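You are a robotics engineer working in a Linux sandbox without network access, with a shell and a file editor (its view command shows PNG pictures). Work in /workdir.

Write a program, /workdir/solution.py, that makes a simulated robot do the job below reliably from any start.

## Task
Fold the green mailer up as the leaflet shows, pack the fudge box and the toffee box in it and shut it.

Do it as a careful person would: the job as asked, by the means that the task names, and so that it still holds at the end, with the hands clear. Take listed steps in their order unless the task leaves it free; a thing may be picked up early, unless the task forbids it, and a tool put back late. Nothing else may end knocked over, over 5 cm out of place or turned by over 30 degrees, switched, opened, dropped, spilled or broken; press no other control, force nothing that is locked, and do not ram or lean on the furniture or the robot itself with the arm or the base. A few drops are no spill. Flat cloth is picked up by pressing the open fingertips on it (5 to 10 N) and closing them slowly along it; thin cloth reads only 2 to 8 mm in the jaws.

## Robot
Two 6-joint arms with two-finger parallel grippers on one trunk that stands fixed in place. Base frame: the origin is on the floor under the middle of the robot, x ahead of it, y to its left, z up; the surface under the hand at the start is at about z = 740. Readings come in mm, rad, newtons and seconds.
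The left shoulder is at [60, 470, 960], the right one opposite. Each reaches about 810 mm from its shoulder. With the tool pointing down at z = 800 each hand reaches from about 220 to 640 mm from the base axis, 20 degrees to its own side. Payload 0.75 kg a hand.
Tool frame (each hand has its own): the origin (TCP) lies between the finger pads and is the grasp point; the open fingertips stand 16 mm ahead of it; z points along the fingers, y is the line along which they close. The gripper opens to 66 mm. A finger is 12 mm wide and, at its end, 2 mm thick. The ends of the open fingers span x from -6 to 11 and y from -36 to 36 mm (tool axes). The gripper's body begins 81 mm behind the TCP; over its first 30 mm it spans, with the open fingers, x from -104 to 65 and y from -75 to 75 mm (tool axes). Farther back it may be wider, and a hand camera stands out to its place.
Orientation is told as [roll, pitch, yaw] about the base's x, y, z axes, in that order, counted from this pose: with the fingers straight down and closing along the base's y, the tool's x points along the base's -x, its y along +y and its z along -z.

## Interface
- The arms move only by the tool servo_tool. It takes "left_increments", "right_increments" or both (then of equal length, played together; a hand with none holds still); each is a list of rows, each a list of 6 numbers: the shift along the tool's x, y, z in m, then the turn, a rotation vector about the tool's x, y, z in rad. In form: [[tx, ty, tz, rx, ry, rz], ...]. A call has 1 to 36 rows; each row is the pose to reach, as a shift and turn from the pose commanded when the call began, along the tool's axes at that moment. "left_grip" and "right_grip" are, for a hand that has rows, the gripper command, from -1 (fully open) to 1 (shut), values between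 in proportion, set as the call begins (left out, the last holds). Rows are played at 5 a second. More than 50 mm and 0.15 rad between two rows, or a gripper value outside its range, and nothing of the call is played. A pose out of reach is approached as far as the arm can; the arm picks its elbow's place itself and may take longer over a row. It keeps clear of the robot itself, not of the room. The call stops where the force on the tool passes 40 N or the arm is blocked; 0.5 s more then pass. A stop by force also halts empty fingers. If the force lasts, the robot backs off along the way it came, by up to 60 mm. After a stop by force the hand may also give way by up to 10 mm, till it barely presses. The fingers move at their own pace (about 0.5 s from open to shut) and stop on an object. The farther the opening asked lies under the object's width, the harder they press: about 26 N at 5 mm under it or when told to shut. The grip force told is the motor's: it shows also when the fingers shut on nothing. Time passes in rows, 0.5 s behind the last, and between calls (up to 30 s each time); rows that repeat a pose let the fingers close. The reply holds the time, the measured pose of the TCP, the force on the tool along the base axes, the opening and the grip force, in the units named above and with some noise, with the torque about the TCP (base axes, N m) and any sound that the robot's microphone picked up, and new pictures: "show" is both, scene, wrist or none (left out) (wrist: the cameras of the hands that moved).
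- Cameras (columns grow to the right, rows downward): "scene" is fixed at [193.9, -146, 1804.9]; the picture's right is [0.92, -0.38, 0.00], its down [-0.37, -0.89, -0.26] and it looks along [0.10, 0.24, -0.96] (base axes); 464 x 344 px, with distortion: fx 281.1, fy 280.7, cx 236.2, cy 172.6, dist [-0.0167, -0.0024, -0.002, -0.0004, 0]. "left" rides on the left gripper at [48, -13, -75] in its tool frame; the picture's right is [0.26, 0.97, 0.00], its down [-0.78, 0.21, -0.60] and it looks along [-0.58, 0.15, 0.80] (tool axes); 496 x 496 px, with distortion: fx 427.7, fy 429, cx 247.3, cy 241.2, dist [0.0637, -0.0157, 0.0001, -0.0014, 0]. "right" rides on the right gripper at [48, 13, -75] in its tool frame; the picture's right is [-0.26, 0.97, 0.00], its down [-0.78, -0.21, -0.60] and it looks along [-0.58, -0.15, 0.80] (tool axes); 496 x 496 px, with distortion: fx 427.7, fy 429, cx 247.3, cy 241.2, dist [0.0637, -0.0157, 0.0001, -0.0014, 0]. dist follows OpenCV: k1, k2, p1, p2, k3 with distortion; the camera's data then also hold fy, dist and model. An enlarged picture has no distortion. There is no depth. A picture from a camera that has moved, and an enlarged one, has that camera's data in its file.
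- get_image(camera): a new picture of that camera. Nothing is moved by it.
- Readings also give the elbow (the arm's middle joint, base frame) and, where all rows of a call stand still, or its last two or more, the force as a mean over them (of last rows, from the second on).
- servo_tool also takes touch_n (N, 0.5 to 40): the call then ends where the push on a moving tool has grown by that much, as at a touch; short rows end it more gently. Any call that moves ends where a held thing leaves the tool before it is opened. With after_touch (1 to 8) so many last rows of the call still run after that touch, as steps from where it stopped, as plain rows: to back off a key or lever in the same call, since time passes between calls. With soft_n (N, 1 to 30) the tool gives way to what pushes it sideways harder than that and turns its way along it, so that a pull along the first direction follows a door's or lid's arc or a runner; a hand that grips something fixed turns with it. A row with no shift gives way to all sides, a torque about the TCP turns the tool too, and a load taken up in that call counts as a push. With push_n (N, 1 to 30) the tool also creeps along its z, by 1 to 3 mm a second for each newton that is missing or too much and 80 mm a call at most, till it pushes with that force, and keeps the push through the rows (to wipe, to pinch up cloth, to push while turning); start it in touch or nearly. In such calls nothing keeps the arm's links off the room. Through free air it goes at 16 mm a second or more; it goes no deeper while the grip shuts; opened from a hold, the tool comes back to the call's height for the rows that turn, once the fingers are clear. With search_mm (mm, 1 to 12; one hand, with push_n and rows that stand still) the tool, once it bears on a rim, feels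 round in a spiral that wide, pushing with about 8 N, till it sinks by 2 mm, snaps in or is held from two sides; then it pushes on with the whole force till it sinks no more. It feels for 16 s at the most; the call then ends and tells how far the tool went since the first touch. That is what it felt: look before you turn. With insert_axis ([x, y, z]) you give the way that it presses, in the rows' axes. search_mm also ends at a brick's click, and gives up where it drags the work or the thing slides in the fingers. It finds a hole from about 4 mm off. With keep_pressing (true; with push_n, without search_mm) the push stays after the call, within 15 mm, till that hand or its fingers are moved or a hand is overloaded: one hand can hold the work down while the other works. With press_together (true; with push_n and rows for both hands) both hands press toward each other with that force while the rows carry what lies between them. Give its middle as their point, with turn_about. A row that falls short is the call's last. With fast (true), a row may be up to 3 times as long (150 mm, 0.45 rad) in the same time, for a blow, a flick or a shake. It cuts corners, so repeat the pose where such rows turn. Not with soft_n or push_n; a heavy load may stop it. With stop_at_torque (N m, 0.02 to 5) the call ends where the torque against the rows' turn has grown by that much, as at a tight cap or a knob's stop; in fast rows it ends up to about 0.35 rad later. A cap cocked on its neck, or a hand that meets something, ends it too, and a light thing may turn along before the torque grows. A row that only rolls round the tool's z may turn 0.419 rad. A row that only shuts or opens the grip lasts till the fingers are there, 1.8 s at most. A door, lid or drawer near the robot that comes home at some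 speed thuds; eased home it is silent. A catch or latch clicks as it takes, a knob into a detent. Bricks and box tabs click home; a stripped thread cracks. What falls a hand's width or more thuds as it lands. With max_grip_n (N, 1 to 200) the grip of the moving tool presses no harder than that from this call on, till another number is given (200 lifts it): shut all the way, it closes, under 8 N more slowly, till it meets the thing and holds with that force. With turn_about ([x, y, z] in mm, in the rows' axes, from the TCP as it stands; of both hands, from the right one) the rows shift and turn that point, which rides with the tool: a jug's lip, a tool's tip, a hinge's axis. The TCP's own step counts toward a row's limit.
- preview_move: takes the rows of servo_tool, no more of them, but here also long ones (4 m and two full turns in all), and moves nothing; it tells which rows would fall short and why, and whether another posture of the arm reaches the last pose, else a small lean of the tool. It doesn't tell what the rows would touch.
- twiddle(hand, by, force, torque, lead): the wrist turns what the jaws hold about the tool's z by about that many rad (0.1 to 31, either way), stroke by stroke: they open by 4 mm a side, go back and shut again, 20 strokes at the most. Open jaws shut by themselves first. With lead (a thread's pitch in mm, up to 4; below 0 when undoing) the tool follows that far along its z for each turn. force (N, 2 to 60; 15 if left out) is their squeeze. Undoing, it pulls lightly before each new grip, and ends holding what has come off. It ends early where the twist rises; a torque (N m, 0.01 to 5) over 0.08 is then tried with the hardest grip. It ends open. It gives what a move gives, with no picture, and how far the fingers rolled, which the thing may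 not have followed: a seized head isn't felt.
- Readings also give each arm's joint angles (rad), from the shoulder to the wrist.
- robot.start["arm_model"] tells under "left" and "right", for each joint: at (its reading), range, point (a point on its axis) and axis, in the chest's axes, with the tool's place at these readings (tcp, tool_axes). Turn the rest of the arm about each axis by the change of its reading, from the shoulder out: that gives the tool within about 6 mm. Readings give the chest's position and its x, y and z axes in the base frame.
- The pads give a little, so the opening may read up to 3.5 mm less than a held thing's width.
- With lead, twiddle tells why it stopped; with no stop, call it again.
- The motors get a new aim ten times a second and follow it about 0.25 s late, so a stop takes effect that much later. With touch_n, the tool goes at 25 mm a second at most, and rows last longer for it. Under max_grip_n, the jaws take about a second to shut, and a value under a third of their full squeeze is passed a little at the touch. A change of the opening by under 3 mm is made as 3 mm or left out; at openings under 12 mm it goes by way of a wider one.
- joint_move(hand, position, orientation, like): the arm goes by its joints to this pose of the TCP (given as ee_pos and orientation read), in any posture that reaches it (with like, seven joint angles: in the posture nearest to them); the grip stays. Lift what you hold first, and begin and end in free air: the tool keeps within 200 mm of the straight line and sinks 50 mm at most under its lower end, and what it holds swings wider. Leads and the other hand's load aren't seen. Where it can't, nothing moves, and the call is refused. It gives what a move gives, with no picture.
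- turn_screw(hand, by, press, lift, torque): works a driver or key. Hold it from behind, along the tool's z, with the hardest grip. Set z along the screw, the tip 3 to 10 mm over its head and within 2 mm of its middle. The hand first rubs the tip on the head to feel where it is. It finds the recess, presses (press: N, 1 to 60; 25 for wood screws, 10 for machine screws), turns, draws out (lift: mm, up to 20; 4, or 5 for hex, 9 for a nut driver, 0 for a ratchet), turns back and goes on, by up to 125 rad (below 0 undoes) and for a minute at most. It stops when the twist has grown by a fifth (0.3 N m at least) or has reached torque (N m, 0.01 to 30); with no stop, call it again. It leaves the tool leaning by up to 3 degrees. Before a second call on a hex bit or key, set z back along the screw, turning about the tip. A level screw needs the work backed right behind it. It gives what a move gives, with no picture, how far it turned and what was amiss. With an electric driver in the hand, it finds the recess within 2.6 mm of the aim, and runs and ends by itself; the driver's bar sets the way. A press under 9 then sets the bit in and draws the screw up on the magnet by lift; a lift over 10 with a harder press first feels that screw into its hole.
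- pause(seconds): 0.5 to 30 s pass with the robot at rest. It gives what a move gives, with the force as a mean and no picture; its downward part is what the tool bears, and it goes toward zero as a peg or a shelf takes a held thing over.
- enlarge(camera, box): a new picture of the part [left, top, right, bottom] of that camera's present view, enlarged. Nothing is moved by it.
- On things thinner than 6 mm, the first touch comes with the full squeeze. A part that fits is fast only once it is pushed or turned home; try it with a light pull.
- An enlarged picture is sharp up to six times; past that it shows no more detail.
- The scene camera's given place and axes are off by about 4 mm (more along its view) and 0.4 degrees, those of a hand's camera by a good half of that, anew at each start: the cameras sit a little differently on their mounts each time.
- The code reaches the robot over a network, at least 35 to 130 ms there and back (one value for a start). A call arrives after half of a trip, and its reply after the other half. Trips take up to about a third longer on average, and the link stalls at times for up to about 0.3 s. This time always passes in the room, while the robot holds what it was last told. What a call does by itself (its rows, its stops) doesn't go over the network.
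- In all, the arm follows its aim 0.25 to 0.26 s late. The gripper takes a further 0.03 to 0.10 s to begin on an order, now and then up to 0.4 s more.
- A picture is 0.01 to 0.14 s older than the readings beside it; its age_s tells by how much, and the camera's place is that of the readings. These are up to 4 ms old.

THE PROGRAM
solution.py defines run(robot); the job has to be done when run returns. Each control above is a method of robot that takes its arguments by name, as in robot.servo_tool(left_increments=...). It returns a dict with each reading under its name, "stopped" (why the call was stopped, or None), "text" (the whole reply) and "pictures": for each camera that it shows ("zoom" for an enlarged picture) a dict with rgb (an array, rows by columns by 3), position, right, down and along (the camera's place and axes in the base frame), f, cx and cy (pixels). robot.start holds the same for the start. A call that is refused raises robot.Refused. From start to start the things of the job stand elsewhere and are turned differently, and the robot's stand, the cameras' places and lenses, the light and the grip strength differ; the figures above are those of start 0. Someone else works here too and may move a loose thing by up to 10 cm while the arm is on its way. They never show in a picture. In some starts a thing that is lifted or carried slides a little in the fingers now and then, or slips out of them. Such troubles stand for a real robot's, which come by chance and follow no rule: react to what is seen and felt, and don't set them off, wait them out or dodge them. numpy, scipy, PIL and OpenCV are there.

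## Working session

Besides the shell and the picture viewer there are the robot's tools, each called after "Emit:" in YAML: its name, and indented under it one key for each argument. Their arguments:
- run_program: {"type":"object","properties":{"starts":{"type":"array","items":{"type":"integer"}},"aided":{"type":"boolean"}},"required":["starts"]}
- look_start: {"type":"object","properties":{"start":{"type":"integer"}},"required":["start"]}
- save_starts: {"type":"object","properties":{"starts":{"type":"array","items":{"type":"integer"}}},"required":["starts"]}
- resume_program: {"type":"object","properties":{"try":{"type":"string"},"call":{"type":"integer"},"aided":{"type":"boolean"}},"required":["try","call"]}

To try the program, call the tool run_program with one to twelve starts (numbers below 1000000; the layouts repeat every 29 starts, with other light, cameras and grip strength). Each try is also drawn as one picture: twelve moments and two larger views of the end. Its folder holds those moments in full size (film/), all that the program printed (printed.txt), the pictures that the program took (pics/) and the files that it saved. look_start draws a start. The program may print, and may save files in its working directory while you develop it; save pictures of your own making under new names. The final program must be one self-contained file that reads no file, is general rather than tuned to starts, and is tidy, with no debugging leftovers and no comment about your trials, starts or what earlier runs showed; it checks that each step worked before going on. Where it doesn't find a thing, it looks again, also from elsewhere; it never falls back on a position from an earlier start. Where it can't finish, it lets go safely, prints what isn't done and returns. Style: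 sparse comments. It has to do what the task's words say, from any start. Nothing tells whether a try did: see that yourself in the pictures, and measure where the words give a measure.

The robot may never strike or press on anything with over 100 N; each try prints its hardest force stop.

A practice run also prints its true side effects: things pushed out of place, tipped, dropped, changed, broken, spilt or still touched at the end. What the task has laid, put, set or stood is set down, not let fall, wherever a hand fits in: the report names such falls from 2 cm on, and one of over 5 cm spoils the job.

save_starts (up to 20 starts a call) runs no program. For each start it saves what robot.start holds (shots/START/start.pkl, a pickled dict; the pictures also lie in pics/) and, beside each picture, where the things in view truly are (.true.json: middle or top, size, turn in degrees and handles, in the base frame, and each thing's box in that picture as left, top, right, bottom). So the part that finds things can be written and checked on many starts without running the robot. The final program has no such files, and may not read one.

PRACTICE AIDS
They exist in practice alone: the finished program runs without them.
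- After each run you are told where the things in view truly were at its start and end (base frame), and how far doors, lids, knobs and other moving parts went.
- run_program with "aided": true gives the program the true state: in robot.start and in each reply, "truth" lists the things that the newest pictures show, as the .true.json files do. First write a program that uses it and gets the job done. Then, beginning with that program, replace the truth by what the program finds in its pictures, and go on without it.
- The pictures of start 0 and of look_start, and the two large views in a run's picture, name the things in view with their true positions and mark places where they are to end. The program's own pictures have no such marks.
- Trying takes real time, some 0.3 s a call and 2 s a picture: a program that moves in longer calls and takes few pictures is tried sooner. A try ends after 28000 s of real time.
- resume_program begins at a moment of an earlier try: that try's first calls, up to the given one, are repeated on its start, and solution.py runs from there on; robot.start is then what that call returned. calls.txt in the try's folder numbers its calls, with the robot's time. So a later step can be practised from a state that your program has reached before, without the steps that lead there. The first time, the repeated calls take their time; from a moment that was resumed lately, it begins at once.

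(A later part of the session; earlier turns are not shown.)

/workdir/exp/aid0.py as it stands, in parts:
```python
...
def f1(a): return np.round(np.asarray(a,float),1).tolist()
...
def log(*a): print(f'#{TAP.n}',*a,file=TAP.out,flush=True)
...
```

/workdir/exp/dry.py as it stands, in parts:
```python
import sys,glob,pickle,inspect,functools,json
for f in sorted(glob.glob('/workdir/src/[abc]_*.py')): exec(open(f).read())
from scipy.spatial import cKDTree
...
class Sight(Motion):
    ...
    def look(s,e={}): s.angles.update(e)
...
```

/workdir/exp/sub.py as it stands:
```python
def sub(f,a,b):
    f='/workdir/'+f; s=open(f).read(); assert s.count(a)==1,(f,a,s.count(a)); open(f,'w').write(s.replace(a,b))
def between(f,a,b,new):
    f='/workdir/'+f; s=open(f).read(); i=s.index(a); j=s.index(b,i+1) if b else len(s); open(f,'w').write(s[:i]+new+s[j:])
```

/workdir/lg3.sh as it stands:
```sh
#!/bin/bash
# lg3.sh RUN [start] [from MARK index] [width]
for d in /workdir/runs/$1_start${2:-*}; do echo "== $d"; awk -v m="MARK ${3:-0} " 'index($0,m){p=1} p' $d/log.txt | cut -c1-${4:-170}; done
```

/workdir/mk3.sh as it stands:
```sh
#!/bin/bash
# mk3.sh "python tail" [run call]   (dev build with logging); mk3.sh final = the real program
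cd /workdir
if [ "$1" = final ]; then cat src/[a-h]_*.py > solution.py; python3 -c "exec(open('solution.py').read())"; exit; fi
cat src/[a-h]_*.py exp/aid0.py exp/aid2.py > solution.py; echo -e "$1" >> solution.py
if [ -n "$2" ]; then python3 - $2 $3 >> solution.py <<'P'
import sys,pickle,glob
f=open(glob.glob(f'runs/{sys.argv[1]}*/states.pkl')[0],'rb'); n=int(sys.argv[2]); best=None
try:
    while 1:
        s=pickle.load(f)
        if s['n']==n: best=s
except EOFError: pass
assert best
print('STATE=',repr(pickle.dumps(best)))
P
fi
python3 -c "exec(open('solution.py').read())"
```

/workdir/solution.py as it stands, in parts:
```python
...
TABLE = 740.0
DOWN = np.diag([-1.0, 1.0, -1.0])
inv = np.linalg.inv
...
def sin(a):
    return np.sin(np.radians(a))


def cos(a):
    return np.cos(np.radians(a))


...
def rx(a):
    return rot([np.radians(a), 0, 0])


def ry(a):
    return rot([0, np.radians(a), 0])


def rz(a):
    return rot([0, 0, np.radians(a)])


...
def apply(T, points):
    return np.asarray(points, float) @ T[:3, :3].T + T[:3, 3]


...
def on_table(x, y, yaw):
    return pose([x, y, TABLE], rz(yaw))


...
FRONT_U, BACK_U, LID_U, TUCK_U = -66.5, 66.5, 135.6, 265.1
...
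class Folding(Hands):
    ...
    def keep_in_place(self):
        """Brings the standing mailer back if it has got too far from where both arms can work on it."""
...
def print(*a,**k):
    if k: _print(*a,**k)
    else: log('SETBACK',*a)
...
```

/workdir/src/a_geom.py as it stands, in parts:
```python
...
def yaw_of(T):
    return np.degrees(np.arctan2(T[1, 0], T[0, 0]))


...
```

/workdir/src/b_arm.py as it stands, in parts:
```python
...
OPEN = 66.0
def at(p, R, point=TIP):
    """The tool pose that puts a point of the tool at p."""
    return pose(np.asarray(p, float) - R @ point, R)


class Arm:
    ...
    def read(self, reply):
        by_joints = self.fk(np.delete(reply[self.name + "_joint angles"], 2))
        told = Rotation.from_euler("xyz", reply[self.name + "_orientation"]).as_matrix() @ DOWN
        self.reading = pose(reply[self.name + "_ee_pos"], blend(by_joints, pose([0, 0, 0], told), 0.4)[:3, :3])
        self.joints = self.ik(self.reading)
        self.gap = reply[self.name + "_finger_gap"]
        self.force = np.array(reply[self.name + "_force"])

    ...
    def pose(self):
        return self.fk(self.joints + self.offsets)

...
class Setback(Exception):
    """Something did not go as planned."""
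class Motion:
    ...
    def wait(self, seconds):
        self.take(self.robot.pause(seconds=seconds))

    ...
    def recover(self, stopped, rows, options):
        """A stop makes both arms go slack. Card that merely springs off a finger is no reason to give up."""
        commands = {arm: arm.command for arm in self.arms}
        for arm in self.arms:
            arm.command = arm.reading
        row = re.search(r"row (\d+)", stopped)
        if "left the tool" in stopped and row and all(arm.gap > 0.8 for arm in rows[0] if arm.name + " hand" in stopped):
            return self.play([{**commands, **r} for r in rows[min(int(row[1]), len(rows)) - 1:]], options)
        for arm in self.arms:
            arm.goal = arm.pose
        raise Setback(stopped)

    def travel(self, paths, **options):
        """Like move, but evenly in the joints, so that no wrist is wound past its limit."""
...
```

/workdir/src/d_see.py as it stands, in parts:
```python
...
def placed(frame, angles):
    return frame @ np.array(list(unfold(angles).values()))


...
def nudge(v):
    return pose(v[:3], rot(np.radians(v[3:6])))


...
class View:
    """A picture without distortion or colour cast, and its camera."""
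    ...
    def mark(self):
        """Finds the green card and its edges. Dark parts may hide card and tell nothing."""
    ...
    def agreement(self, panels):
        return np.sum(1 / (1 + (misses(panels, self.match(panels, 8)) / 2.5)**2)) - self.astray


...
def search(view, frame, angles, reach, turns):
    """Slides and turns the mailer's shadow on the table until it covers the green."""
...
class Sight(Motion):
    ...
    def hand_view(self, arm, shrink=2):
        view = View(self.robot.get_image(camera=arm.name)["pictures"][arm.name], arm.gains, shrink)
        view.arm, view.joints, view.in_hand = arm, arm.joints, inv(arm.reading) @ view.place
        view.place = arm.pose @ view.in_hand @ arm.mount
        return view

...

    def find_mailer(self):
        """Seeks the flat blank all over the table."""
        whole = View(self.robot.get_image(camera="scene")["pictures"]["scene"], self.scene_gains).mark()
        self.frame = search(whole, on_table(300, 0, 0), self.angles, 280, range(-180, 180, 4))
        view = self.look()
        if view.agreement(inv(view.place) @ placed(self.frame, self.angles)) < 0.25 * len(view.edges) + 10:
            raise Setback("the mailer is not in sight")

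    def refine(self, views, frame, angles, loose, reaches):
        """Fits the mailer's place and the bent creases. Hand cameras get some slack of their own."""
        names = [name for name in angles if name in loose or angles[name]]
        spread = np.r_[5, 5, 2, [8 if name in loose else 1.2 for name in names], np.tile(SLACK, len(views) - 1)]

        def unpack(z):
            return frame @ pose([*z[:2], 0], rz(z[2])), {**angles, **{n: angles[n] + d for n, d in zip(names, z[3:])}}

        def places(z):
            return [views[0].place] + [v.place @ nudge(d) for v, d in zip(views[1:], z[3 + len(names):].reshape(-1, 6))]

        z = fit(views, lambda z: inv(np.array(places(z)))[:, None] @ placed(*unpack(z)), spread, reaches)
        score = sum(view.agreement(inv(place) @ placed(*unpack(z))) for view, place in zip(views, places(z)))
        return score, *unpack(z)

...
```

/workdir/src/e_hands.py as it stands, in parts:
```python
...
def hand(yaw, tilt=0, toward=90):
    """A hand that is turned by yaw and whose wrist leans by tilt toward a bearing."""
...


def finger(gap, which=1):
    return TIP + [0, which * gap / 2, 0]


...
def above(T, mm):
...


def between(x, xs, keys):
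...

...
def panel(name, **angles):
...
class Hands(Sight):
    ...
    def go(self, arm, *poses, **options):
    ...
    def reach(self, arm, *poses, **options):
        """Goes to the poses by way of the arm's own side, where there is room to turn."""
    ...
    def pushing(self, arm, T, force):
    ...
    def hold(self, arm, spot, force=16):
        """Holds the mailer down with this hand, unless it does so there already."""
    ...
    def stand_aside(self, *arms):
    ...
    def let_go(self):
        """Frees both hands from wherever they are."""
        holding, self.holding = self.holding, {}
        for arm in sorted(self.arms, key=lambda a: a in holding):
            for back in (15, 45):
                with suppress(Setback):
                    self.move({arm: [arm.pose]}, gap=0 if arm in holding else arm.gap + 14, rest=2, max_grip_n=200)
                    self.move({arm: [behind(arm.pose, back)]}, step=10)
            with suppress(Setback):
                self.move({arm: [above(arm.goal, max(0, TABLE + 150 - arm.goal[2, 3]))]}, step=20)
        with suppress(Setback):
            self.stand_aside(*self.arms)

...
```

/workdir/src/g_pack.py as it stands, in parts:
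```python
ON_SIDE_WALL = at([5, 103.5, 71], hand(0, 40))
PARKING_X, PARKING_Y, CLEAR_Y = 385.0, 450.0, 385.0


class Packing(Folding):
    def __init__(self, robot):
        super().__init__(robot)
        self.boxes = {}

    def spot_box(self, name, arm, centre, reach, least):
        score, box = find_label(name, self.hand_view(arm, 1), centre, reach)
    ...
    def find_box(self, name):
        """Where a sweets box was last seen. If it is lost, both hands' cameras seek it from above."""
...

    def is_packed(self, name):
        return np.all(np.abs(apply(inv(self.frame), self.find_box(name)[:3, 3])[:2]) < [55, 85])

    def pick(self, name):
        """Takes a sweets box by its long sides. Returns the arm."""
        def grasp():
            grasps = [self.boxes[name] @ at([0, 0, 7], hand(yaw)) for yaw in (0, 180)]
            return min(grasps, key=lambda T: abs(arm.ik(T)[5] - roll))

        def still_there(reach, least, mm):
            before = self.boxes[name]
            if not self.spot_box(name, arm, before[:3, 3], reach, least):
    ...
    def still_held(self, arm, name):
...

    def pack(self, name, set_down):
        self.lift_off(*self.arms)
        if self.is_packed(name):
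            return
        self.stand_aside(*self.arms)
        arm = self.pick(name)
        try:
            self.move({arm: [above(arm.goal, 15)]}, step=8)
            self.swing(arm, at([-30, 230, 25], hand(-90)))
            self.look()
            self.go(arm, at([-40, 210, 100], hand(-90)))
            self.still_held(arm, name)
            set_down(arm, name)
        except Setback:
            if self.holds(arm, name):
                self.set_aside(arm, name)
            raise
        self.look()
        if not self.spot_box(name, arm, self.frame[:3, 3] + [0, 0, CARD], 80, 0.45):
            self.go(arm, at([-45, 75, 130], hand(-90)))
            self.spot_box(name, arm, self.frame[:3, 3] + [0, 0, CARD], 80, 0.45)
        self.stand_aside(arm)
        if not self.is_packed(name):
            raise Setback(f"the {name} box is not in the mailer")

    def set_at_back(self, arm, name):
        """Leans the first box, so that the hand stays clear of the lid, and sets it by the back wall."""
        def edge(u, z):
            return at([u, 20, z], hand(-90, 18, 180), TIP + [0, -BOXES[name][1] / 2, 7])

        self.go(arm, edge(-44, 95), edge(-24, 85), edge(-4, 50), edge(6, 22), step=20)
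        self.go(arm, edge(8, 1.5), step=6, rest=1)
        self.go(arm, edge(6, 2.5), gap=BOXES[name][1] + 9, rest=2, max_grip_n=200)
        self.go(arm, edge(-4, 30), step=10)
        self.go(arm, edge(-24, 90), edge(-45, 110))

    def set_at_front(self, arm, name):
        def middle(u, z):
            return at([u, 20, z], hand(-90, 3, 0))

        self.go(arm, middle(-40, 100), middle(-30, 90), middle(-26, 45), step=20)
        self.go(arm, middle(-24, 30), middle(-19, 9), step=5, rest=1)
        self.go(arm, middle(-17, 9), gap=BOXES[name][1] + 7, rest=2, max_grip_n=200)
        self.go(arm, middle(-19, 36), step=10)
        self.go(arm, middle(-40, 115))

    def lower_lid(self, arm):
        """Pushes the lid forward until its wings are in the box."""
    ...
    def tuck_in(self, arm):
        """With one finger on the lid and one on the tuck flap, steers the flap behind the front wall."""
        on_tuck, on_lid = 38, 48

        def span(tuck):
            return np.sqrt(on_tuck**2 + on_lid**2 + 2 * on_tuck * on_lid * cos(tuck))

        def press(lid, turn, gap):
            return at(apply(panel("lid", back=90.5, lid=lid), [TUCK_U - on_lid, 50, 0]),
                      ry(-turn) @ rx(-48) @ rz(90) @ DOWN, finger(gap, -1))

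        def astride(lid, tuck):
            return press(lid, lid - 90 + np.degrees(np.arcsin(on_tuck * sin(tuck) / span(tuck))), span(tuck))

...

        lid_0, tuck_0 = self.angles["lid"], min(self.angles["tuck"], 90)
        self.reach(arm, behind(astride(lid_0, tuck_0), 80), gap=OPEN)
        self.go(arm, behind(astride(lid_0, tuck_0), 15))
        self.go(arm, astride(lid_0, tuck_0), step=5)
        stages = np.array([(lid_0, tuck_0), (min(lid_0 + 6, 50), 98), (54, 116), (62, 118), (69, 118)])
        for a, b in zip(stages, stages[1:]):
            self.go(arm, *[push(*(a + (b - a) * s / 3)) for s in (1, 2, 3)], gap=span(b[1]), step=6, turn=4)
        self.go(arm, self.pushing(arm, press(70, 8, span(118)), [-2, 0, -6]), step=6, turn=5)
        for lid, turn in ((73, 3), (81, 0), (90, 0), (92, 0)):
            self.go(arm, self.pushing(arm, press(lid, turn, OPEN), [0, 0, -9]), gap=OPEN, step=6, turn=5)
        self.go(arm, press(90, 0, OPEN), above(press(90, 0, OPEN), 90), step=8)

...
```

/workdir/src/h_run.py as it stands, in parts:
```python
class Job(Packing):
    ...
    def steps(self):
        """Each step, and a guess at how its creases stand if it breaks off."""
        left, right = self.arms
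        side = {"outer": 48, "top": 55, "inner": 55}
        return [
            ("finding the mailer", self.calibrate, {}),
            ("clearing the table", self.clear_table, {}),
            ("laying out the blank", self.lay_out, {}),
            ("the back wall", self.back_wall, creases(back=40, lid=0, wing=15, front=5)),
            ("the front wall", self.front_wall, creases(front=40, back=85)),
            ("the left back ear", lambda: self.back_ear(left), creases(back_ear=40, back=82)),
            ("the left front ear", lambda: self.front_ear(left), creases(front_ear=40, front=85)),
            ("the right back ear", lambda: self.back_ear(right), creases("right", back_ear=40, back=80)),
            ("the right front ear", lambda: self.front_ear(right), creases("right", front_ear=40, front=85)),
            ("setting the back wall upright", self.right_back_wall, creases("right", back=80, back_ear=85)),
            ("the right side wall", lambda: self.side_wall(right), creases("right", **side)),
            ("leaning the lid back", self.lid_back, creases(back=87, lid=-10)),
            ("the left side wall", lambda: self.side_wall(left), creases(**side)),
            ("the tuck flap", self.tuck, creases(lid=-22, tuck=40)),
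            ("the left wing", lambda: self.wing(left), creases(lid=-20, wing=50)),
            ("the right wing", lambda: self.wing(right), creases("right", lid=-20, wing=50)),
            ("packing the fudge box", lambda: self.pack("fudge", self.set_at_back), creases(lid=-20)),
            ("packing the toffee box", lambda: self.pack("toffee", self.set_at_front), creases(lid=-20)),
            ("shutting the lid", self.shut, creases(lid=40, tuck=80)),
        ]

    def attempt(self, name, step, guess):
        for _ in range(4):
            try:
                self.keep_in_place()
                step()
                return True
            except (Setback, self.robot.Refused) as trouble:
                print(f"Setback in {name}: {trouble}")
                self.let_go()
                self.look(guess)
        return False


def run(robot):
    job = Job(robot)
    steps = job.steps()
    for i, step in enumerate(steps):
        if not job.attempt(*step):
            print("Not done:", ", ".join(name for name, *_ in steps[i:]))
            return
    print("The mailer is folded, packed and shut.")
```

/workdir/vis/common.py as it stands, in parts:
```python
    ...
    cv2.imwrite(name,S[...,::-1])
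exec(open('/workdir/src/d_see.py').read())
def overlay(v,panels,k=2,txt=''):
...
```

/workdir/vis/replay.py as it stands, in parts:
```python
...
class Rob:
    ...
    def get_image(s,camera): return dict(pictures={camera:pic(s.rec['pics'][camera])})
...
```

```bash
cd /workdir && export OMP_NUM_THREADS=1 OPENBLAS_NUM_THREADS=1 && cat > /tmp/ed2.py <<'E'
exec(open('/workdir/exp/sub.py').read())
G='src/g_pack.py'; H='src/h_run.py'; D='src/d_see.py'; E_='src/e_hands.py'; B='src/b_arm.py'
sub(G,'at([u, 20, z], hand(-90, 18, 180)','at([u, 12, z], hand(-90, 18, 180)')
sub(G,'        self.boxes = {}\n','        self.boxes, self.packed = {}, {}\n')
between(G,'    def is_packed','    def pick','''    def is_packed(self, name):
        spot = apply(inv(self.frame), self.find_box(name)[:3, 3])[:2]
        if np.all(np.abs(spot) < [55, 85]):
            self.packed[name] = spot
        return name in self.packed

''')
sub(G,'def pack(self, name, set_down):','def pack(self, name):')
sub(G,'''        arm = self.pick(name)
        try:''','''        set_down = self.set_at_front if any(u > 0 for u, _ in self.packed.values()) else self.set_at_back
        arm = self.pick(name)
        try:''')
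sub(G,'''            self.look()
            self.go(arm, at([-40, 210, 100], hand(-90)))''','''            self.look()
            self.still_held(arm, name)
            self.go(arm, at([-40, 210, 100], hand(-90)))''')
sub(G,'''edge(6, 22), step=20)
''','''edge(6, 22), step=20)
        self.still_held(arm, name)
''')
sub(G,'''middle(-26, 45), step=20)
''','''middle(-26, 45), step=20)
        self.still_held(arm, name)
''')
sub(G,'Leans the first box, so','Leans the box, so')
# shutting
between(G,'        def press(lid, turn, gap):','        def astride(lid, tuck):','')
sub(G,'''            return press(lid, lid - 90 + np.degrees(np.arcsin(on_tuck * sin(tuck) / span(tuck))), span(tuck))''',
'''            return on_lid(lid, lid - 90 + np.degrees(np.arcsin(TUCK_ARM * sin(tuck) / span(tuck))), span(tuck))''')
sub(G,'''        on_tuck, on_lid = 38, 48

''','')
sub(G,'np.sqrt(on_tuck**2 + on_lid**2 + 2 * on_tuck * on_lid * cos(tuck))','np.sqrt(TUCK_ARM**2 + LID_ARM**2 + 2 * TUCK_ARM * LID_ARM * cos(tuck))')
sub(G,'''CLEAR_Y = 385.0, 450.0, 385.0
''','''CLEAR_Y = 385.0, 450.0, 385.0
TUCK_ARM, LID_ARM = 38, 48


def on_lid(lid, turn, gap=OPEN):
    """A hand with one fingertip on the lid and the other one beyond its front edge."""
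    return at(apply(panel("lid", back=90.5, lid=lid), [TUCK_U - LID_ARM, 50, 0]),
              ry(-turn) @ rx(-48) @ rz(90) @ DOWN, finger(gap, -1))
''')
between(G,'        self.go(arm, self.pushing(arm, press(70, 8',None,'''        self.go(arm, self.pushing(arm, on_lid(70, 8, span(118)), [-2, 0, -6]), step=6, turn=5)

    def press_lid(self, arm, start):
        for lid, turn in ((73, 3), (81, 0), (90, 0), (92, 0)):
            if lid > start or lid >= 90:
                self.go(arm, self.pushing(arm, on_lid(lid, turn), [0, 0, -9]), gap=OPEN, step=6, turn=5)
        self.go(arm, on_lid(90, 0), above(on_lid(90, 0), 90), step=8)

    def shut(self):
        arm = self.left
        self.hold(self.right, ON_SIDE_WALL, 13)
        if self.angles["lid"] < 25:
            self.lower_lid(arm)
        start = self.angles["lid"]
        if start < 64:
            self.tuck_in(arm)
        else:
            self.reach(arm, above(on_lid(start, 0), 60), gap=OPEN)
            self.go(arm, above(on_lid(start, 0), 8))
        self.press_lid(arm, start)
        self.stand_aside(*self.arms)
        self.wait(3)
        self.look({"lid": 90, "tuck": 90})
        if self.angles["lid"] < 86 or self.angles["tuck"] < 78:
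            raise Setback("the lid is not shut")
''')
sub(H,'self.pack("fudge", self.set_at_back)','self.pack("fudge")')
sub(H,'self.pack("toffee", self.set_at_front)','self.pack("toffee")')
between(H,'    def attempt(','def run(','''    def attempt(self, name, step, guess):
        for again in range(4):
            try:
                if again:
                    self.look(guess)
                self.keep_in_place()
                step()
                return True
            except (Setback, self.robot.Refused, ValueError, cv2.error) as trouble:
                print(f"Setback in {name}: {trouble}")
                self.let_go()
        return False


''')
s=open('/workdir/'+E_).read(); s=s.replace('with suppress(Setback):','with suppress(Setback, self.robot.Refused):'); open('/workdir/'+E_,'w').write(s)
# looking for the mailer from elsewhere
between(D,'    def find_mailer','    def refine','''    def find_mailer(self):
        """Seeks the flat blank all over the table, if need be also with the hands' cameras from above."""
        for arm in (None, *self.arms):
            if arm:
                self.travel({arm: [at([330, 330 * arm.side, TABLE + 330], rz(-90 * arm.side) @ DOWN)]}, gap=OPEN)
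                wide = self.hand_view(arm)
            else:
                wide = View(self.robot.get_image(camera="scene")["pictures"]["scene"], self.scene_gains)
            self.frame = search(wide.mark(), on_table(300, 0, 0), self.angles, 280, range(-180, 180, 4))
            view = self.look()
            if view.agreement(inv(view.place) @ placed(self.frame, self.angles)) > 0.25 * len(view.edges) + 10:
                return
        raise Setback("the mailer is not in sight")

''')
sub(B,'''        if "left the tool" in stopped and row and all(arm.gap > 0.8 for arm in rows[0] if arm.name + " hand" in stopped):
''','''        emptied = any(arm.gap <= 0.8 for arm in rows[0] if arm.name + " hand" in stopped)
        if "left the tool" in stopped and row and not emptied:
''')
sub(D,'''            return [views[0].place] + [v.place @ nudge(d) for v, d in zip(views[1:], z[3 + len(names):].reshape(-1, 6))]
''','''            slack = z[3 + len(names):].reshape(-1, 6)
            return [views[0].place] + [v.place @ nudge(d) for v, d in zip(views[1:], slack)]
''')
E
python3 /tmp/ed2.py && ./mk3.sh final && awk 'length>120{print FILENAME": "FNR": "length}' src/*.py; python3 exp/dry.py 3 16 18 | cut -c1-200; cat exp/smoke.py; python3 - <<'E'
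import ast,re,collections
src=open('/workdir/solution.py').read(); t=ast.parse(src)
cnt=collections.Counter(re.findall(r'[A-Za-z_]\w*',src))
for n in ast.walk(t):
    if isinstance(n,(ast.FunctionDef,ast.ClassDef)) and cnt[n.name]<2: print('unused def',n.name)
    if isinstance(n,ast.Name) and isinstance(n.ctx,ast.Store) and cnt[n.id]<2: print('unused name',n.id,n.lineno)
    if isinstance(n,ast.FunctionDef):
        loads={x.id for x in ast.walk(n) if isinstance(x,ast.Name) and isinstance(x.ctx,ast.Load)}
        for x in ast.walk(n):
            if isinstance(x,ast.Name) and isinstance(x.ctx,ast.Store) and x.id not in loads and x.id!='_': print('unused local',n.name,x.id)
        for a in n.args.args:
            if a.arg not in loads and a.arg!='self': print('unused arg',n.name,a.arg)
attrs=collections.Counter((x.attr,type(x.ctx).__name__) for x in ast.walk(t) if isinstance(x,ast.Attribute))
print([a for a,c in attrs if c=='Store' and (a,'Load') not in attrs])
E
```

```text
src/d_see.py: 319: 121
== 16 packing the fudge box 780 0
== 17 packing the toffee box 820 0
== 18 shutting the lid 850 0
tuck_in:188  2953 l.cam~tuck:4
tuck_in:189  2959 l.rail~lid:8 l.rail~Lwing:10 l.cam~tuck:1
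press_lid:194  2961 l.rail~lid:8 l.rail~Lwing:8 l.cam~tuck:0
press_lid:194  2963 l.rail~lid:8 l.rail~Lwing:8 l.cam~tuck:0
press_lid:194  2966 l.rail~lid:8 l.rail~Lwing:7 l.cam~tuck:0 l.cam~Lwing:8
press_lid:194  2967 l.rail~lid:8 l.rail~Lwing:7 l.cam~tuck:0 l.cam~Lwing:6
press_lid:195  2980 l.rail~lid:8 l.rail~Lwing:7 l.cam~tuck:0 l.cam~Lwing:8
shut:209 T 3020 l.finger~lid:0 l.finger~tuck:0 l.finger~Lwing:0
915.0999999999996 375
import sys,pickle,json,os
os.makedirs('/tmp/smoke',exist_ok=True); os.chdir('/tmp/smoke')
exec(compile(open('/workdir/solution.py').read(),'solution.py','exec'))
_B=BOXES; exec(open('/workdir/exp/chk.py').read()); BOXES=_B
S=sys.argv[1]; st=pickle.load(open(f'/workdir/shots/{S}/start.pkl','rb'))
TT={}
for c in('scene','left','right'): TT.update({t['name']:t for t in json.load(open(f'/workdir/shots/{S}/pics/000_{c}.true.json'))['things']})
class Fake(Dry):
    def reply(s):
        r=super().reply(); r['pictures']=dict(st['pictures'],zoom=st['pictures']['scene']); r['truth']=[dict(t) for t in TT.values()]; return r
    def servo_tool(s,**k):
        for i,a in enumerate(s.arms):
            if a.name+'_increments' in k:
                r=np.array(k[a.name+'_increments'][-1]); s.cur[i]=s.cur[i]@pose(r[:3]*1000,rot(r[3:])); s.gap[i]=48 if k.get('max_grip_n')==12 or s.gap[i]==48 and k[a.name+'_grip']==1 else max(2,33*(1-k[a.name+'_grip']))
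        return s.reply()
run(Fake(st))
[]
```

```bash
cd /workdir && export OMP_NUM_THREADS=1 OPENBLAS_NUM_THREADS=1 && cat > /tmp/ed3.py <<'E'
exec(open('/workdir/exp/sub.py').read())
G='src/g_pack.py'; D='src/d_see.py'
sub(G,'if lid > start or lid >= 90:','if lid > min(start, 89):')
sub(G,'if start < 64:','if start < 68:')
E
python3 /tmp/ed3.py; sed -n 312,328p src/d_see.py
cat > exp/t_find.py <<'E'
LAST=0
_search=search; NS=[0]
def search(view,frame,angles,reach,turns):
    T=_search(view,frame,angles,reach,turns)
    if reach==280:
        NS[0]+=1; log('search',NS[0],f1(T[:2,3]),round(yaw_of(T)))
        if NS[0]<3: return T@pose([60,0,0],rz(170))
    return T
E
./mk3.sh "$(cat exp/t_find.py)"; python3 exp/smoke.py 3; cut -c1-150 /tmp/smoke/log.txt | head -14
```

```text
    def track(self, views, expected):
        def merit(found):
            score, frame, angles = found
            moved = norm(frame[:3, 3] - self.frame[:3, 3])
            return score - 1.5 * surprise(moved / 2) - sum(surprise(angles[name] - a) for name, a in expected.items())

        guesses = [{**self.angles, **expected}] + [dict(self.angles)] * bool(expected)
        _, frame, angles = max((self.refine(views, frame, angles, expected, (10, 6)) for angles in guesses for frame in (
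            self.frame, search(views[0], self.frame, angles, 120, range(-24, 25, 4)))), key=merit)
        trials = [dict(guesses[0])]
        for angles in guesses if expected else ():
            for name in [*expected] * min(len(expected), 2):
                angles[name] = self.scan(views, frame, angles, name, expected[name])
            trials.append(angles)
        _, self.frame, self.angles = max((self.refine(views, frame, a, expected, (6, 4, 3)) for a in trials), key=merit)

    def adjust(self, scene_view, hand_views):
done
#0 MARK 0 finding the mailer t 0 Fmax [0, 0]
#1 search 1 [260.0, -136.0] -8
#2    (274,-132,-9.9) F- B- l0 t- |e0,0 s0,0,0 w0 |e-,0 s0,0,0 w0 E [47.2, -11.0, 172.1] q-0.7
#4 search 2 [264.0, -116.0] -12
#5    (274,-132,-9.9) F- B- l0 t- |e0,0 s0,0,0 w0 |e-,0 s0,0,0 w0 E [46.0, 13.3, 166.8] q-0.7
#7 search 3 [276.0, -108.0] -12
#9    (274,-132,-9.9) F- B- l0 t- |e0,0 s0,0,0 w0 |e-,0 s0,0,0 w0 E [-10.5, -4.1, -0.0] q0.3
#28    (274,-132,-9.9) F- B- l0 t- |e0,0 s0,0,0 w0 |e-,0 s0,0,0 w0 E [-10.5, -4.1, -0.0] q0.3
#28 cal [0.3, -0.4, 0.2, 0.0, -0.0, -0.1] [0.1, -0.7, 0.9, -0.0, -0.2, -0.5] [-3.5, 13.1]
#28 MARK end t 0 Fmax [0, 0]
```

```bash
cd /workdir && export OMP_NUM_THREADS=1 OPENBLAS_NUM_THREADS=1 && cat > /tmp/ed4.py <<'E'
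exec(open('/workdir/exp/sub.py').read())
D='src/d_see.py'
between(D,'        _, frame, angles = max((self.refine(views, frame, angles, expected, (10, 6))','        trials = [dict','''        starts = [(frame, angles) for angles in guesses
                  for frame in (self.frame, search(views[0], self.frame, angles, 120, range(-24, 25, 4)))]
        _, frame, _ = max((self.refine(views, *start, expected, (10, 6)) for start in starts), key=merit)
''')
E
python3 /tmp/ed4.py; ./mk3.sh "$(cat exp/t_find.py)"; python3 exp/smoke.py 3; cut -c1-150 /tmp/smoke/log.txt | tail -2
```

```text
done
#28 cal [0.3, -0.4, 0.2, 0.0, -0.0, -0.1] [0.1, -0.7, 0.9, -0.0, -0.2, -0.5] [-3.5, 13.1]
#28 MARK end t 0 Fmax [0, 0]
```

Emit:
run_program:
  starts: [56,57]
  aided: true

```text
start 56: the program ran to its end; ended at 28 s after 28 calls; force stops 0; side effects: none; picture: runs/074_start56/film.png
truly, at the start (base frame, mm): green mailer middle [262.0, 92.0, 741.0], turned -67.0 degrees; fudge box middle [303.0, 490.0, 751.0], turned -123.0 degrees; green mailer inside top [266.0, 93.0, 743.0], turned -67.0 degrees; toffee box middle [280.0, -274.0, 750.0], turned 80.0 degrees; green mailer left lid wing middle [401.0, 283.0, 741.0], turned to 0.0 degrees (shut 90.0, open 0.0); green mailer left back ear middle [303.0, 255.0, 741.0], turned to 0.0 degrees (shut 90.0, open 0.0); green mailer right outer wall middle [317.0, -40.0, 741.0], turned to 0.0 degrees (shut 90.0, open 0.0); green mailer right wall top middle [331.0, -75.0, 741.0], turned to 0.0 degrees (shut 90.0, open 0.0); green mailer right front ear middle [222.0, -71.0, 741.0], turned to -0.0 degrees (shut 90.0, open 0.0); green mailer right inner wall middle [346.0, -110.0, 741.0], turned to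 0.0 degrees (shut 90.0, open 0.0); green mailer lid middle [447.0, 169.0, 741.0], turned to 0.0 degrees (shut 90.0, open 0.0); green mailer right back ear middle [406.0, 5.0, 741.0], turned to 0.0 degrees (shut 90.0, open 0.0); green mailer left wall top middle [193.0, 259.0, 741.0], turned to 0.0 degrees (shut 90.0, open 0.0); green mailer left inner wall middle [179.0, 293.0, 741.0], turned to 0.0 degrees (shut 90.0, open 0.0); green mailer left outer wall middle [207.0, 224.0, 741.0], turned to 0.0 degrees (shut 90.0, open 0.0); green mailer front wall middle [169.0, 53.0, 741.0], turned to 0.0 degrees (shut 90.0, open 0.0)
truly, at the end (base frame, mm): green mailer middle [262.0, 92.0, 741.0], turned -67.0 degrees; green mailer inside top [266.0, 93.0, 743.0], turned -67.0 degrees; toffee box middle [280.0, -274.0, 750.0], turned 80.0 degrees; green mailer lid middle [447.0, 169.0, 741.0], turned to 0.0 degrees (shut 90.0, open 0.0); green mailer right back ear middle [406.0, 5.0, 741.0], turned to 0.0 degrees (shut 90.0, open 0.0); green mailer tuck flap middle [536.0, 205.0, 741.0], turned to -0.0 degrees (shut 90.0, open 0.0); green mailer back wall middle [356.0, 131.0, 741.0], turned to -0.0 degrees (shut 90.0, open 0.0); green mailer right inner wall middle [346.0, -110.0, 741.0], turned to 0.0 degrees (shut 90.0, open 0.0); green mailer left lid wing middle [401.0, 283.0, 741.0], turned to 0.0 degrees (shut 90.0, open 0.0); green mailer right wall top middle [331.0, -75.0, 741.0], turned to 0.0 degrees (shut 90.0, open 0.0); green mailer right lid wing middle [495.0, 55.0, 741.0], turned to 0.0 degrees (shut 90.0, open 0.0); green mailer right outer wall middle [317.0, -40.0, 741.0], turned to 0.0 degrees (shut 90.0, open 0.0); green mailer left back ear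 middle [303.0, 255.0, 741.0], turned to 0.0 degrees (shut 90.0, open 0.0); green mailer right front ear middle [222.0, -71.0, 741.0], turned to -0.0 degrees (shut 90.0, open 0.0); green mailer left outer wall middle [207.0, 224.0, 741.0], turned to 0.0 degrees (shut 90.0, open 0.0); mailer leaflet middle [728.0, 168.0, 873.0], turned -87.0 degrees
truly, parts that move: green mailer left lid wing turns from 90 (shut) to 0 (open) degrees: 0 at the start, 0 to 0 on the way, 0 at the end; green mailer left back ear turns from 90 (shut) to 0 (open) degrees: 0 at the start, 0 to 0 on the way, 0 at the end; green mailer right outer wall turns from 90 (shut) to 0 (open) degrees: 0 at the start, 0 to 0 on the way, 0 at the end; green mailer right wall top turns from 90 (shut) to 0 (open) degrees: 0 at the start, 0 to 0 on the way, 0 at the end; green mailer right front ear turns from 90 (shut) to 0 (open) degrees: -0 at the start, -0 to -0 on the way, -0 at the end; green mailer right inner wall turns from 90 (shut) to 0 (open) degrees: 0 at the start, 0 to 0 on the way, 0 at the end; green mailer lid turns from 90 (shut) to 0 (open) degrees: 0 at the start, 0 to 0 on the way, 0 at the end; green mailer right back ear turns from 90 (shut) to 0 (open) degrees: 0 at the start, 0 to 0 on the way, 0 at the end
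done

start 57: the program ran to its end; ended at 28 s after 27 calls; force stops 0; side effects: none; picture: runs/074_start57/film.png
truly, at the start (base frame, mm): green mailer middle [258.0, -21.0, 741.0], turned -85.0 degrees; fudge box middle [278.0, 328.0, 751.0], turned -32.0 degrees; green mailer inside top [262.0, -21.0, 743.0], turned -85.0 degrees; toffee box middle [271.0, -376.0, 750.0], turned 130.0 degrees; green mailer left back ear middle [345.0, 122.0, 741.0], turned to 0.0 degrees (shut 90.0, open 0.0); green mailer left outer wall middle [245.0, 121.0, 741.0], turned to 0.0 degrees (shut 90.0, open 0.0); green mailer left wall top middle [241.0, 159.0, 741.0], turned to 0.0 degrees (shut 90.0, open 0.0); green mailer right back ear middle [369.0, -147.0, 741.0], turned to 0.0 degrees (shut 90.0, open 0.0); green mailer left inner wall middle [238.0, 196.0, 741.0], turned to 0.0 degrees (shut 90.0, open 0.0); green mailer left lid wing middle [447.0, 119.0, 741.0], turned to 0.0 degrees (shut 90.0, open 0.0); green mailer right wall top middle [274.0, -201.0, 741.0], turned to 0.0 degrees (shut 90.0, open 0.0); green mailer right outer wall middle [270.0, -164.0, 741.0], turned to 0.0 degrees (shut 90.0, open 0.0); green mailer right inner wall middle [277.0, -238.0, 741.0], turned to 0.0 degrees (shut 90.0, open 0.0); green mailer right lid wing middle [469.0, -126.0, 741.0], turned to 0.0 degrees (shut 90.0, open 0.0); green mailer back wall middle [358.0, -12.0, 741.0], turned to -0.0 degrees (shut 90.0, open 0.0); green mailer lid middle [457.0, -3.0, 741.0], turned to 0.0 degrees (shut 90.0, open 0.0)
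truly, at the end (base frame, mm): green mailer middle [258.0, -21.0, 741.0], turned -85.0 degrees; fudge box middle [278.0, 328.0, 751.0], turned -32.0 degrees; green mailer inside top [262.0, -21.0, 743.0], turned -85.0 degrees; toffee box middle [271.0, -376.0, 750.0], turned 130.0 degrees; green mailer left lid wing middle [447.0, 119.0, 741.0], turned to 0.0 degrees (shut 90.0, open 0.0); green mailer right lid wing middle [469.0, -126.0, 741.0], turned to 0.0 degrees (shut 90.0, open 0.0); green mailer left back ear middle [345.0, 122.0, 741.0], turned to 0.0 degrees (shut 90.0, open 0.0); green mailer lid middle [457.0, -3.0, 741.0], turned to 0.0 degrees (shut 90.0, open 0.0); green mailer tuck flap middle [553.0, 5.0, 741.0], turned to -0.0 degrees (shut 90.0, open 0.0); green mailer back wall middle [358.0, -12.0, 741.0], turned to -0.0 degrees (shut 90.0, open 0.0); green mailer right outer wall middle [270.0, -164.0, 741.0], turned to 0.0 degrees (shut 90.0, open 0.0); green mailer right wall top middle [274.0, -201.0, 741.0], turned to 0.0 degrees (shut 90.0, open 0.0); green mailer right inner wall middle [277.0, -238.0, 741.0], turned to 0.0 degrees (shut 90.0, open 0.0); green mailer left outer wall middle [245.0, 121.0, 741.0], turned to 0.0 degrees (shut 90.0, open 0.0); green mailer left wall top middle [241.0, 159.0, 741.0], turned to 0.0 degrees (shut 90.0, open 0.0); green mailer left inner wall middle [238.0, 196.0, 741.0], turned to 0.0 degrees (shut 90.0, open 0.0)
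truly, parts that move: green mailer left back ear turns from 90 (shut) to 0 (open) degrees: 0 at the start, 0 to 0 on the way, 0 at the end; green mailer left outer wall turns from 90 (shut) to 0 (open) degrees: 0 at the start, 0 to 0 on the way, 0 at the end; green mailer left wall top turns from 90 (shut) to 0 (open) degrees: 0 at the start, 0 to 0 on the way, 0 at the end; green mailer right back ear turns from 90 (shut) to 0 (open) degrees: 0 at the start, 0 to 0 on the way, 0 at the end; green mailer left inner wall turns from 90 (shut) to 0 (open) degrees: 0 at the start, 0 to 0 on the way, 0 at the end; green mailer left lid wing turns from 90 (shut) to 0 (open) degrees: 0 at the start, 0 to 0 on the way, 0 at the end; green mailer right wall top turns from 90 (shut) to 0 (open) degrees: 0 at the start, 0 to 0 on the way, 0 at the end; green mailer right outer wall turns from 90 (shut) to 0 (open) degrees: 0 at the start, 0 to 0 on the way, 0 at the end
done
```

```bash
cd /workdir && ./lg3.sh 074 | cut -c1-150 | head -30; ./mk3.sh "LAST=99;WATCH=()"; python3 exp/dry.py 3 99 18
```

```text
== /workdir/runs/074_start56
#0 MARK 0 finding the mailer t 0 Fmax [0, 0]
#1 search 1 [272.0, 96.0] 24
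#2    (262,92,22.6) F0 B- l0 t- |e-,0 s0,0,0 w0 |e0,0 s0,0,0 w- E [69.3, -0.1, 174.7] q-0.5
#4 search 2 [236.0, 96.0] 20
#5    (262,92,22.5) F0 B0 l- t- |e-,0 s0,0,0 w0 |e0,0 s0,0,0 w- E [35.9, 8.7, 166.0] q-0.6
#7 search 3 [252.0, 124.0] 20
#9    (262,92,22.5) F- B0 l0 t0 |e-,0 s0,0,0 w0 |e0,- s0,0,0 w- E [8.9, 3.0, 0.0]
#28    (262,92,22.5) F- B0 l0 t0 |e-,0 s0,-,- w0 |e0,0 s0,0,0 w0 E [8.8, 2.9, 0.1]
#28 cal [0.3, 0.5, -0.5, -0.5, -0.5, 4.3] [0.6, 0.6, -0.6, -1.7, 0.1, 0.5] [0.4, -1.1]
#28 MARK end t 28 Fmax [12.0, 14.0]
== /workdir/runs/074_start57
#0 MARK 0 finding the mailer t 0 Fmax [0, 0]
#1 search 1 [252.0, -16.0] 4
#2    (258,-21,5.0) F- B0 l0 t- |e-,0 s0,0,0 w0 |e-,0 s0,0,0 w0 E [52.7, -0.1, 166.8] q-0.6
#4 search 2 [272.0, -88.0] 8
#5    (258,-21,5.0) F0 B0 l0 t0 |e-,- s-,0,0 w- |e0,0 s0,0,0 w0 E [74.7, -62.9, 172.8] q-1.0
#7 search 3 [264.0, -12.0] 4
#8    (258,-21,5.0) F- B- l- t- |e-,0 s0,0,0 w0 |e0,0 s0,0,0 w0 E [-1.5, 5.4, 0.4]
#27    (258,-21,5.0) F- B0 l0 t0 |e-,0 s0,0,0 w0 |e-,- s0,0,0 w0 E [-0.9, 6.0, 0.7]
#27 cal [1.1, 0.3, -0.2, -4.4, 0.9, -1.2] [1.0, 0.5, -0.8, -1.5, 0.0, -1.3] [0.6, 3.3]
#27 MARK end t 28 Fmax [12.0, 11.0]
915.0999999999996 375
```

Emit:
run_program:
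  starts: [85,86,30,37,31,32,34,45,29,33,35,36]
  aided: true

```text
start 85: the program ran to its end; ended at 1063 s after 574 calls; force stops 0; side effects: none; picture: runs/075_start85/film.png
truly, at the start (base frame, mm): green mailer middle [262.0, 92.0, 741.0], turned -67.0 degrees; fudge box middle [303.0, 490.0, 751.0], turned -123.0 degrees; green mailer inside top [266.0, 93.0, 743.0], turned -67.0 degrees; toffee box middle [280.0, -274.0, 750.0], turned 80.0 degrees; green mailer left lid wing middle [401.0, 283.0, 741.0], turned to 0.0 degrees (shut 90.0, open 0.0); green mailer left back ear middle [303.0, 255.0, 741.0], turned to 0.0 degrees (shut 90.0, open 0.0); green mailer right outer wall middle [317.0, -40.0, 741.0], turned to 0.0 degrees (shut 90.0, open 0.0); green mailer right wall top middle [331.0, -75.0, 741.0], turned to 0.0 degrees (shut 90.0, open 0.0); green mailer right front ear middle [222.0, -71.0, 741.0], turned to -0.0 degrees (shut 90.0, open 0.0); green mailer right inner wall middle [346.0, -110.0, 741.0], turned to 0.0 degrees (shut 90.0, open 0.0); green mailer right back ear middle [406.0, 5.0, 741.0], turned to 0.0 degrees (shut 90.0, open 0.0); green mailer front wall middle [169.0, 53.0, 741.0], turned to 0.0 degrees (shut 90.0, open 0.0); green mailer lid middle [447.0, 169.0, 741.0], turned to 0.0 degrees (shut 90.0, open 0.0); green mailer left inner wall middle [179.0, 293.0, 741.0], turned to 0.0 degrees (shut 90.0, open 0.0); green mailer tuck flap middle [536.0, 205.0, 741.0], turned to -0.0 degrees (shut 90.0, open 0.0); green mailer left wall top middle [193.0, 259.0, 741.0], turned to 0.0 degrees (shut 90.0, open 0.0)
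truly, at the end (base frame, mm): green mailer middle [384.0, 9.0, 741.0], turned -89.0 degrees; green mailer left wall top middle [383.0, 115.0, 811.0], turned to 88.1 degrees (shut 90.0, open 0.0); green mailer right wall top middle [385.0, -96.0, 810.0], turned to 90.8 degrees (shut 90.0, open 0.0); green mailer left outer wall middle [383.0, 118.0, 776.0], turned to 89.6 degrees (shut 90.0, open 0.0); green mailer left front ear middle [346.0, 114.0, 775.0], turned to 89.6 degrees (shut 90.0, open 0.0); green mailer left inner wall middle [383.0, 111.0, 777.0], turned to 91.3 degrees (shut 90.0, open 0.0); green mailer left lid wing middle [383.0, 105.0, 782.0], turned to 93.6 degrees (shut 90.0, open 0.0); green mailer right outer wall middle [385.0, -99.0, 776.0], turned to 89.6 degrees (shut 90.0, open 0.0); green mailer right front ear middle [348.0, -96.0, 775.0], turned to 89.6 degrees (shut 90.0, open 0.0); green mailer right inner wall middle [385.0, -92.0, 776.0], turned to 88.6 degrees (shut 90.0, open 0.0); green mailer right lid wing middle [385.0, -86.0, 782.0], turned to 93.5 degrees (shut 90.0, open 0.0); green mailer lid middle [384.0, 9.0, 808.0], turned to 90.9 degrees (shut 90.0, open 0.0); green mailer tuck flap middle [320.0, 9.0, 775.0], turned to 88.7 degrees (shut 90.0, open 0.0); green mailer front wall middle [317.0, 9.0, 776.0], turned to 89.2 degrees (shut 90.0, open 0.0); green mailer back wall middle [450.0, 10.0, 776.0], turned to 91.1 degrees (shut 90.0, open 0.0); mailer leaflet middle [728.0, 168.0, 873.0], turned -87.0 degrees
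truly, parts that move: green mailer left lid wing turns from 90 (shut) to 0 (open) degrees: 0 at the start, -11.2 to 157.3 on the way, 93.6 at the end; green mailer left back ear turns from 90 (shut) to 0 (open) degrees: 0 at the start, -29.9 to 142.6 on the way, 89.6 at the end; green mailer right outer wall turns from 90 (shut) to 0 (open) degrees: 0 at the start, 0 to 90.4 on the way, 89.6 at the end; green mailer right wall top turns from 90 (shut) to 0 (open) degrees: 0 at the start, 0 to 102.6 on the way, 90.8 at the end; green mailer right front ear turns from 90 (shut) to 0 (open) degrees: -0 at the start, -27.2 to 147.6 on the way, 89.6 at the end; green mailer right inner wall turns from 90 (shut) to 0 (open) degrees: 0 at the start, 0 to 99.6 on the way, 88.6 at the end; green mailer right back ear turns from 90 (shut) to 0 (open) degrees: 0 at the start, -14.2 to 143.2 on the way, 89.6 at the end; green mailer front wall turns from 90 (shut) to 0 (open) degrees: 0 at the start, 0 to 146.3 on the way, 89.2 at the end
done

start 86: the program ran to its end; ended at 1026 s after 555 calls; force stops 0; side effects: none; picture: runs/075_start86/film.png
truly, at the start (base frame, mm): green mailer middle [258.0, -21.0, 741.0], turned -85.0 degrees; fudge box middle [278.0, 328.0, 751.0], turned -32.0 degrees; green mailer inside top [262.0, -21.0, 743.0], turned -85.0 degrees; toffee box middle [271.0, -376.0, 750.0], turned 130.0 degrees; green mailer left back ear middle [345.0, 122.0, 741.0], turned to 0.0 degrees (shut 90.0, open 0.0); green mailer right back ear middle [369.0, -147.0, 741.0], turned to 0.0 degrees (shut 90.0, open 0.0); green mailer left outer wall middle [245.0, 121.0, 741.0], turned to 0.0 degrees (shut 90.0, open 0.0); green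 mailer right wall top middle [274.0, -201.0, 741.0], turned to 0.0 degrees (shut 90.0, open 0.0); green mailer right inner wall middle [277.0, -238.0, 741.0], turned to 0.0 degrees (shut 90.0, open 0.0); green mailer left wall top middle [241.0, 159.0, 741.0], turned to 0.0 degrees (shut 90.0, open 0.0); green mailer right outer wall middle [270.0, -164.0, 741.0], turned to 0.0 degrees (shut 90.0, open 0.0); green mailer left lid wing middle [447.0, 119.0, 741.0], turned to 0.0 degrees (shut 90.0, open 0.0); green mailer left inner wall middle [238.0, 196.0, 741.0], turned to 0.0 degrees (shut 90.0, open 0.0); green mailer right lid wing middle [469.0, -126.0, 741.0], turned to 0.0 degrees (shut 90.0, open 0.0); green mailer back wall middle [358.0, -12.0, 741.0], turned to -0.0 degrees (shut 90.0, open 0.0); green mailer lid middle [457.0, -3.0, 741.0], turned to 0.0 degrees (shut 90.0, open 0.0)
truly, at the end (base frame, mm): green mailer middle [388.0, 4.0, 741.0], turned -89.0 degrees; green mailer left wall top middle [386.0, 109.0, 811.0], turned to 80.9 degrees (shut 90.0, open 0.0); green mailer right wall top middle [390.0, -102.0, 810.0], turned to 91.4 degrees (shut 90.0, open 0.0); green mailer left outer wall middle [386.0, 112.0, 776.0], turned to 89.7 degrees (shut 90.0, open 0.0); green mailer left front ear middle [349.0, 108.0, 775.0], turned to 89.6 degrees (shut 90.0, open 0.0); green mailer left inner wall middle [386.0, 105.0, 778.0], turned to 98.4 degrees (shut 90.0, open 0.0); green mailer left lid wing middle [386.0, 99.0, 782.0], turned to 93.3 degrees (shut 90.0, open 0.0); green mailer right outer wall middle [390.0, -105.0, 776.0], turned to 89.6 degrees (shut 90.0, open 0.0); green mailer right inner wall middle [390.0, -98.0, 776.0],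 turned to 88.1 degrees (shut 90.0, open 0.0); green mailer right lid wing middle [390.0, -92.0, 782.0], turned to 92.8 degrees (shut 90.0, open 0.0); green mailer lid middle [388.0, 4.0, 808.0], turned to 90.9 degrees (shut 90.0, open 0.0); green mailer tuck flap middle [324.0, 2.0, 775.0], turned to 88.7 degrees (shut 90.0, open 0.0); green mailer front wall middle [321.0, 2.0, 776.0], turned to 89.2 degrees (shut 90.0, open 0.0); green mailer back wall middle [454.0, 5.0, 776.0], turned to 91.1 degrees (shut 90.0, open 0.0); mailer leaflet middle [757.0, 49.0, 873.0], turned -84.0 degrees
truly, parts that move: green mailer left back ear turns from 90 (shut) to 0 (open) degrees: 0 at the start, -30.2 to 142 on the way, 89.6 at the end; green mailer right back ear turns from 90 (shut) to 0 (open) degrees: 0 at the start, -14.3 to 144.8 on the way, 89.6 at the end; green mailer left outer wall turns from 90 (shut) to 0 (open) degrees: 0 at the start, 0 to 90.2 on the way, 89.7 at the end; green mailer right wall top turns from 90 (shut) to 0 (open) degrees: 0 at the start, 0 to 99.9 on the way, 91.4 at the end; green mailer right inner wall turns from 90 (shut) to 0 (open) degrees: 0 at the start, 0 to 101.6 on the way, 88.1 at the end; green mailer left wall top turns from 90 (shut) to 0 (open) degrees: 0 at the start, 0 to 104.4 on the way, 80.9 at the end; green mailer right outer wall turns from 90 (shut) to 0 (open) degrees: 0 at the start, 0 to 90.3 on the way, 89.6 at the end; green mailer left lid wing turns from 90 (shut) to 0 (open) degrees: 0 at the start, -10.6 to 157 on the way, 93.3 at the end
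done

start 30: the program ran to its end; ended at 1146 s after 592 calls; force stops 0; side effects: none; picture: runs/075_start30/film.png
truly, at the start (base frame, mm): green mailer middle [368.0, 219.0, 741.0], turned -66.0 degrees; fudge box middle [397.0, 548.0, 751.0], turned 36.0 degrees; green mailer inside top [371.0, 221.0, 743.0], turned -66.0 degrees; toffee box middle [373.0, -232.0, 750.0], turned 169.0 degrees; green mailer right front ear middle [331.0, 56.0, 741.0], turned to -0.0 degrees (shut 90.0, open 0.0); green mailer front wall middle [275.0, 179.0, 741.0], turned to 0.0 degrees (shut 90.0, open 0.0); green mailer right outer wall middle [425.0, 89.0, 741.0], turned to 0.0 degrees (shut 90.0, open 0.0); green mailer right wall top middle [441.0, 54.0, 741.0], turned to 0.0 degrees (shut 90.0, open 0.0); green mailer right inner wall middle [456.0, 20.0, 741.0], turned to 0.0 degrees (shut 90.0, open 0.0); green mailer right back ear middle [513.0, 136.0, 741.0], turned to 0.0 degrees (shut 90.0, open 0.0); green mailer left inner wall middle [279.0, 419.0, 741.0], turned to 0.0 degrees (shut 90.0, open 0.0); green mailer left wall top middle [295.0, 385.0, 741.0], turned to 0.0 degrees (shut 90.0, open 0.0); green mailer left front ear middle [222.0, 302.0, 741.0], turned to -0.0 degrees (shut 90.0, open 0.0); green mailer left back ear middle [404.0, 383.0, 741.0], turned to 0.0 degrees (shut 90.0, open 0.0); green mailer back wall middle [460.0, 260.0, 741.0], turned to -0.0 degrees (shut 90.0, open 0.0); green mailer left outer wall middle [310.0, 350.0, 741.0], turned to 0.0 degrees (shut 90.0, open 0.0)
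truly, at the end (base frame, mm): green mailer middle [396.0, 5.0, 741.0], turned -90.0 degrees; green mailer left wall top middle [395.0, 110.0, 811.0], turned to 80.4 degrees (shut 90.0, open 0.0); green mailer right wall top middle [396.0, -101.0, 811.0], turned to 83.5 degrees (shut 90.0, open 0.0); green mailer left outer wall middle [395.0, 113.0, 776.0], turned to 89.7 degrees (shut 90.0, open 0.0); green mailer left inner wall middle [395.0, 106.0, 778.0], turned to 98.9 degrees (shut 90.0, open 0.0); green mailer left lid wing middle [395.0, 100.0, 782.0], turned to 93.3 degrees (shut 90.0, open 0.0); green mailer right front ear middle [359.0, -101.0, 775.0], turned to 89.6 degrees (shut 90.0, open 0.0); green mailer right outer wall middle [396.0, -104.0, 776.0], turned to 89.6 degrees (shut 90.0, open 0.0); green mailer right inner wall middle [396.0, -97.0, 777.0], turned to 95.9 degrees (shut 90.0, open 0.0); green mailer right lid wing middle [396.0, -91.0, 782.0], turned to 92.6 degrees (shut 90.0, open 0.0); green mailer lid middle [396.0, 5.0, 808.0], turned to 90.9 degrees (shut 90.0, open 0.0); green mailer front wall middle [329.0, 4.0, 776.0], turned to 89.2 degrees (shut 90.0, open 0.0); green mailer tuck flap middle [332.0, 4.0, 775.0], turned to 88.7 degrees (shut 90.0, open 0.0); green mailer back wall middle [461.0, 5.0, 776.0], turned to 91.1 degrees (shut 90.0, open 0.0)
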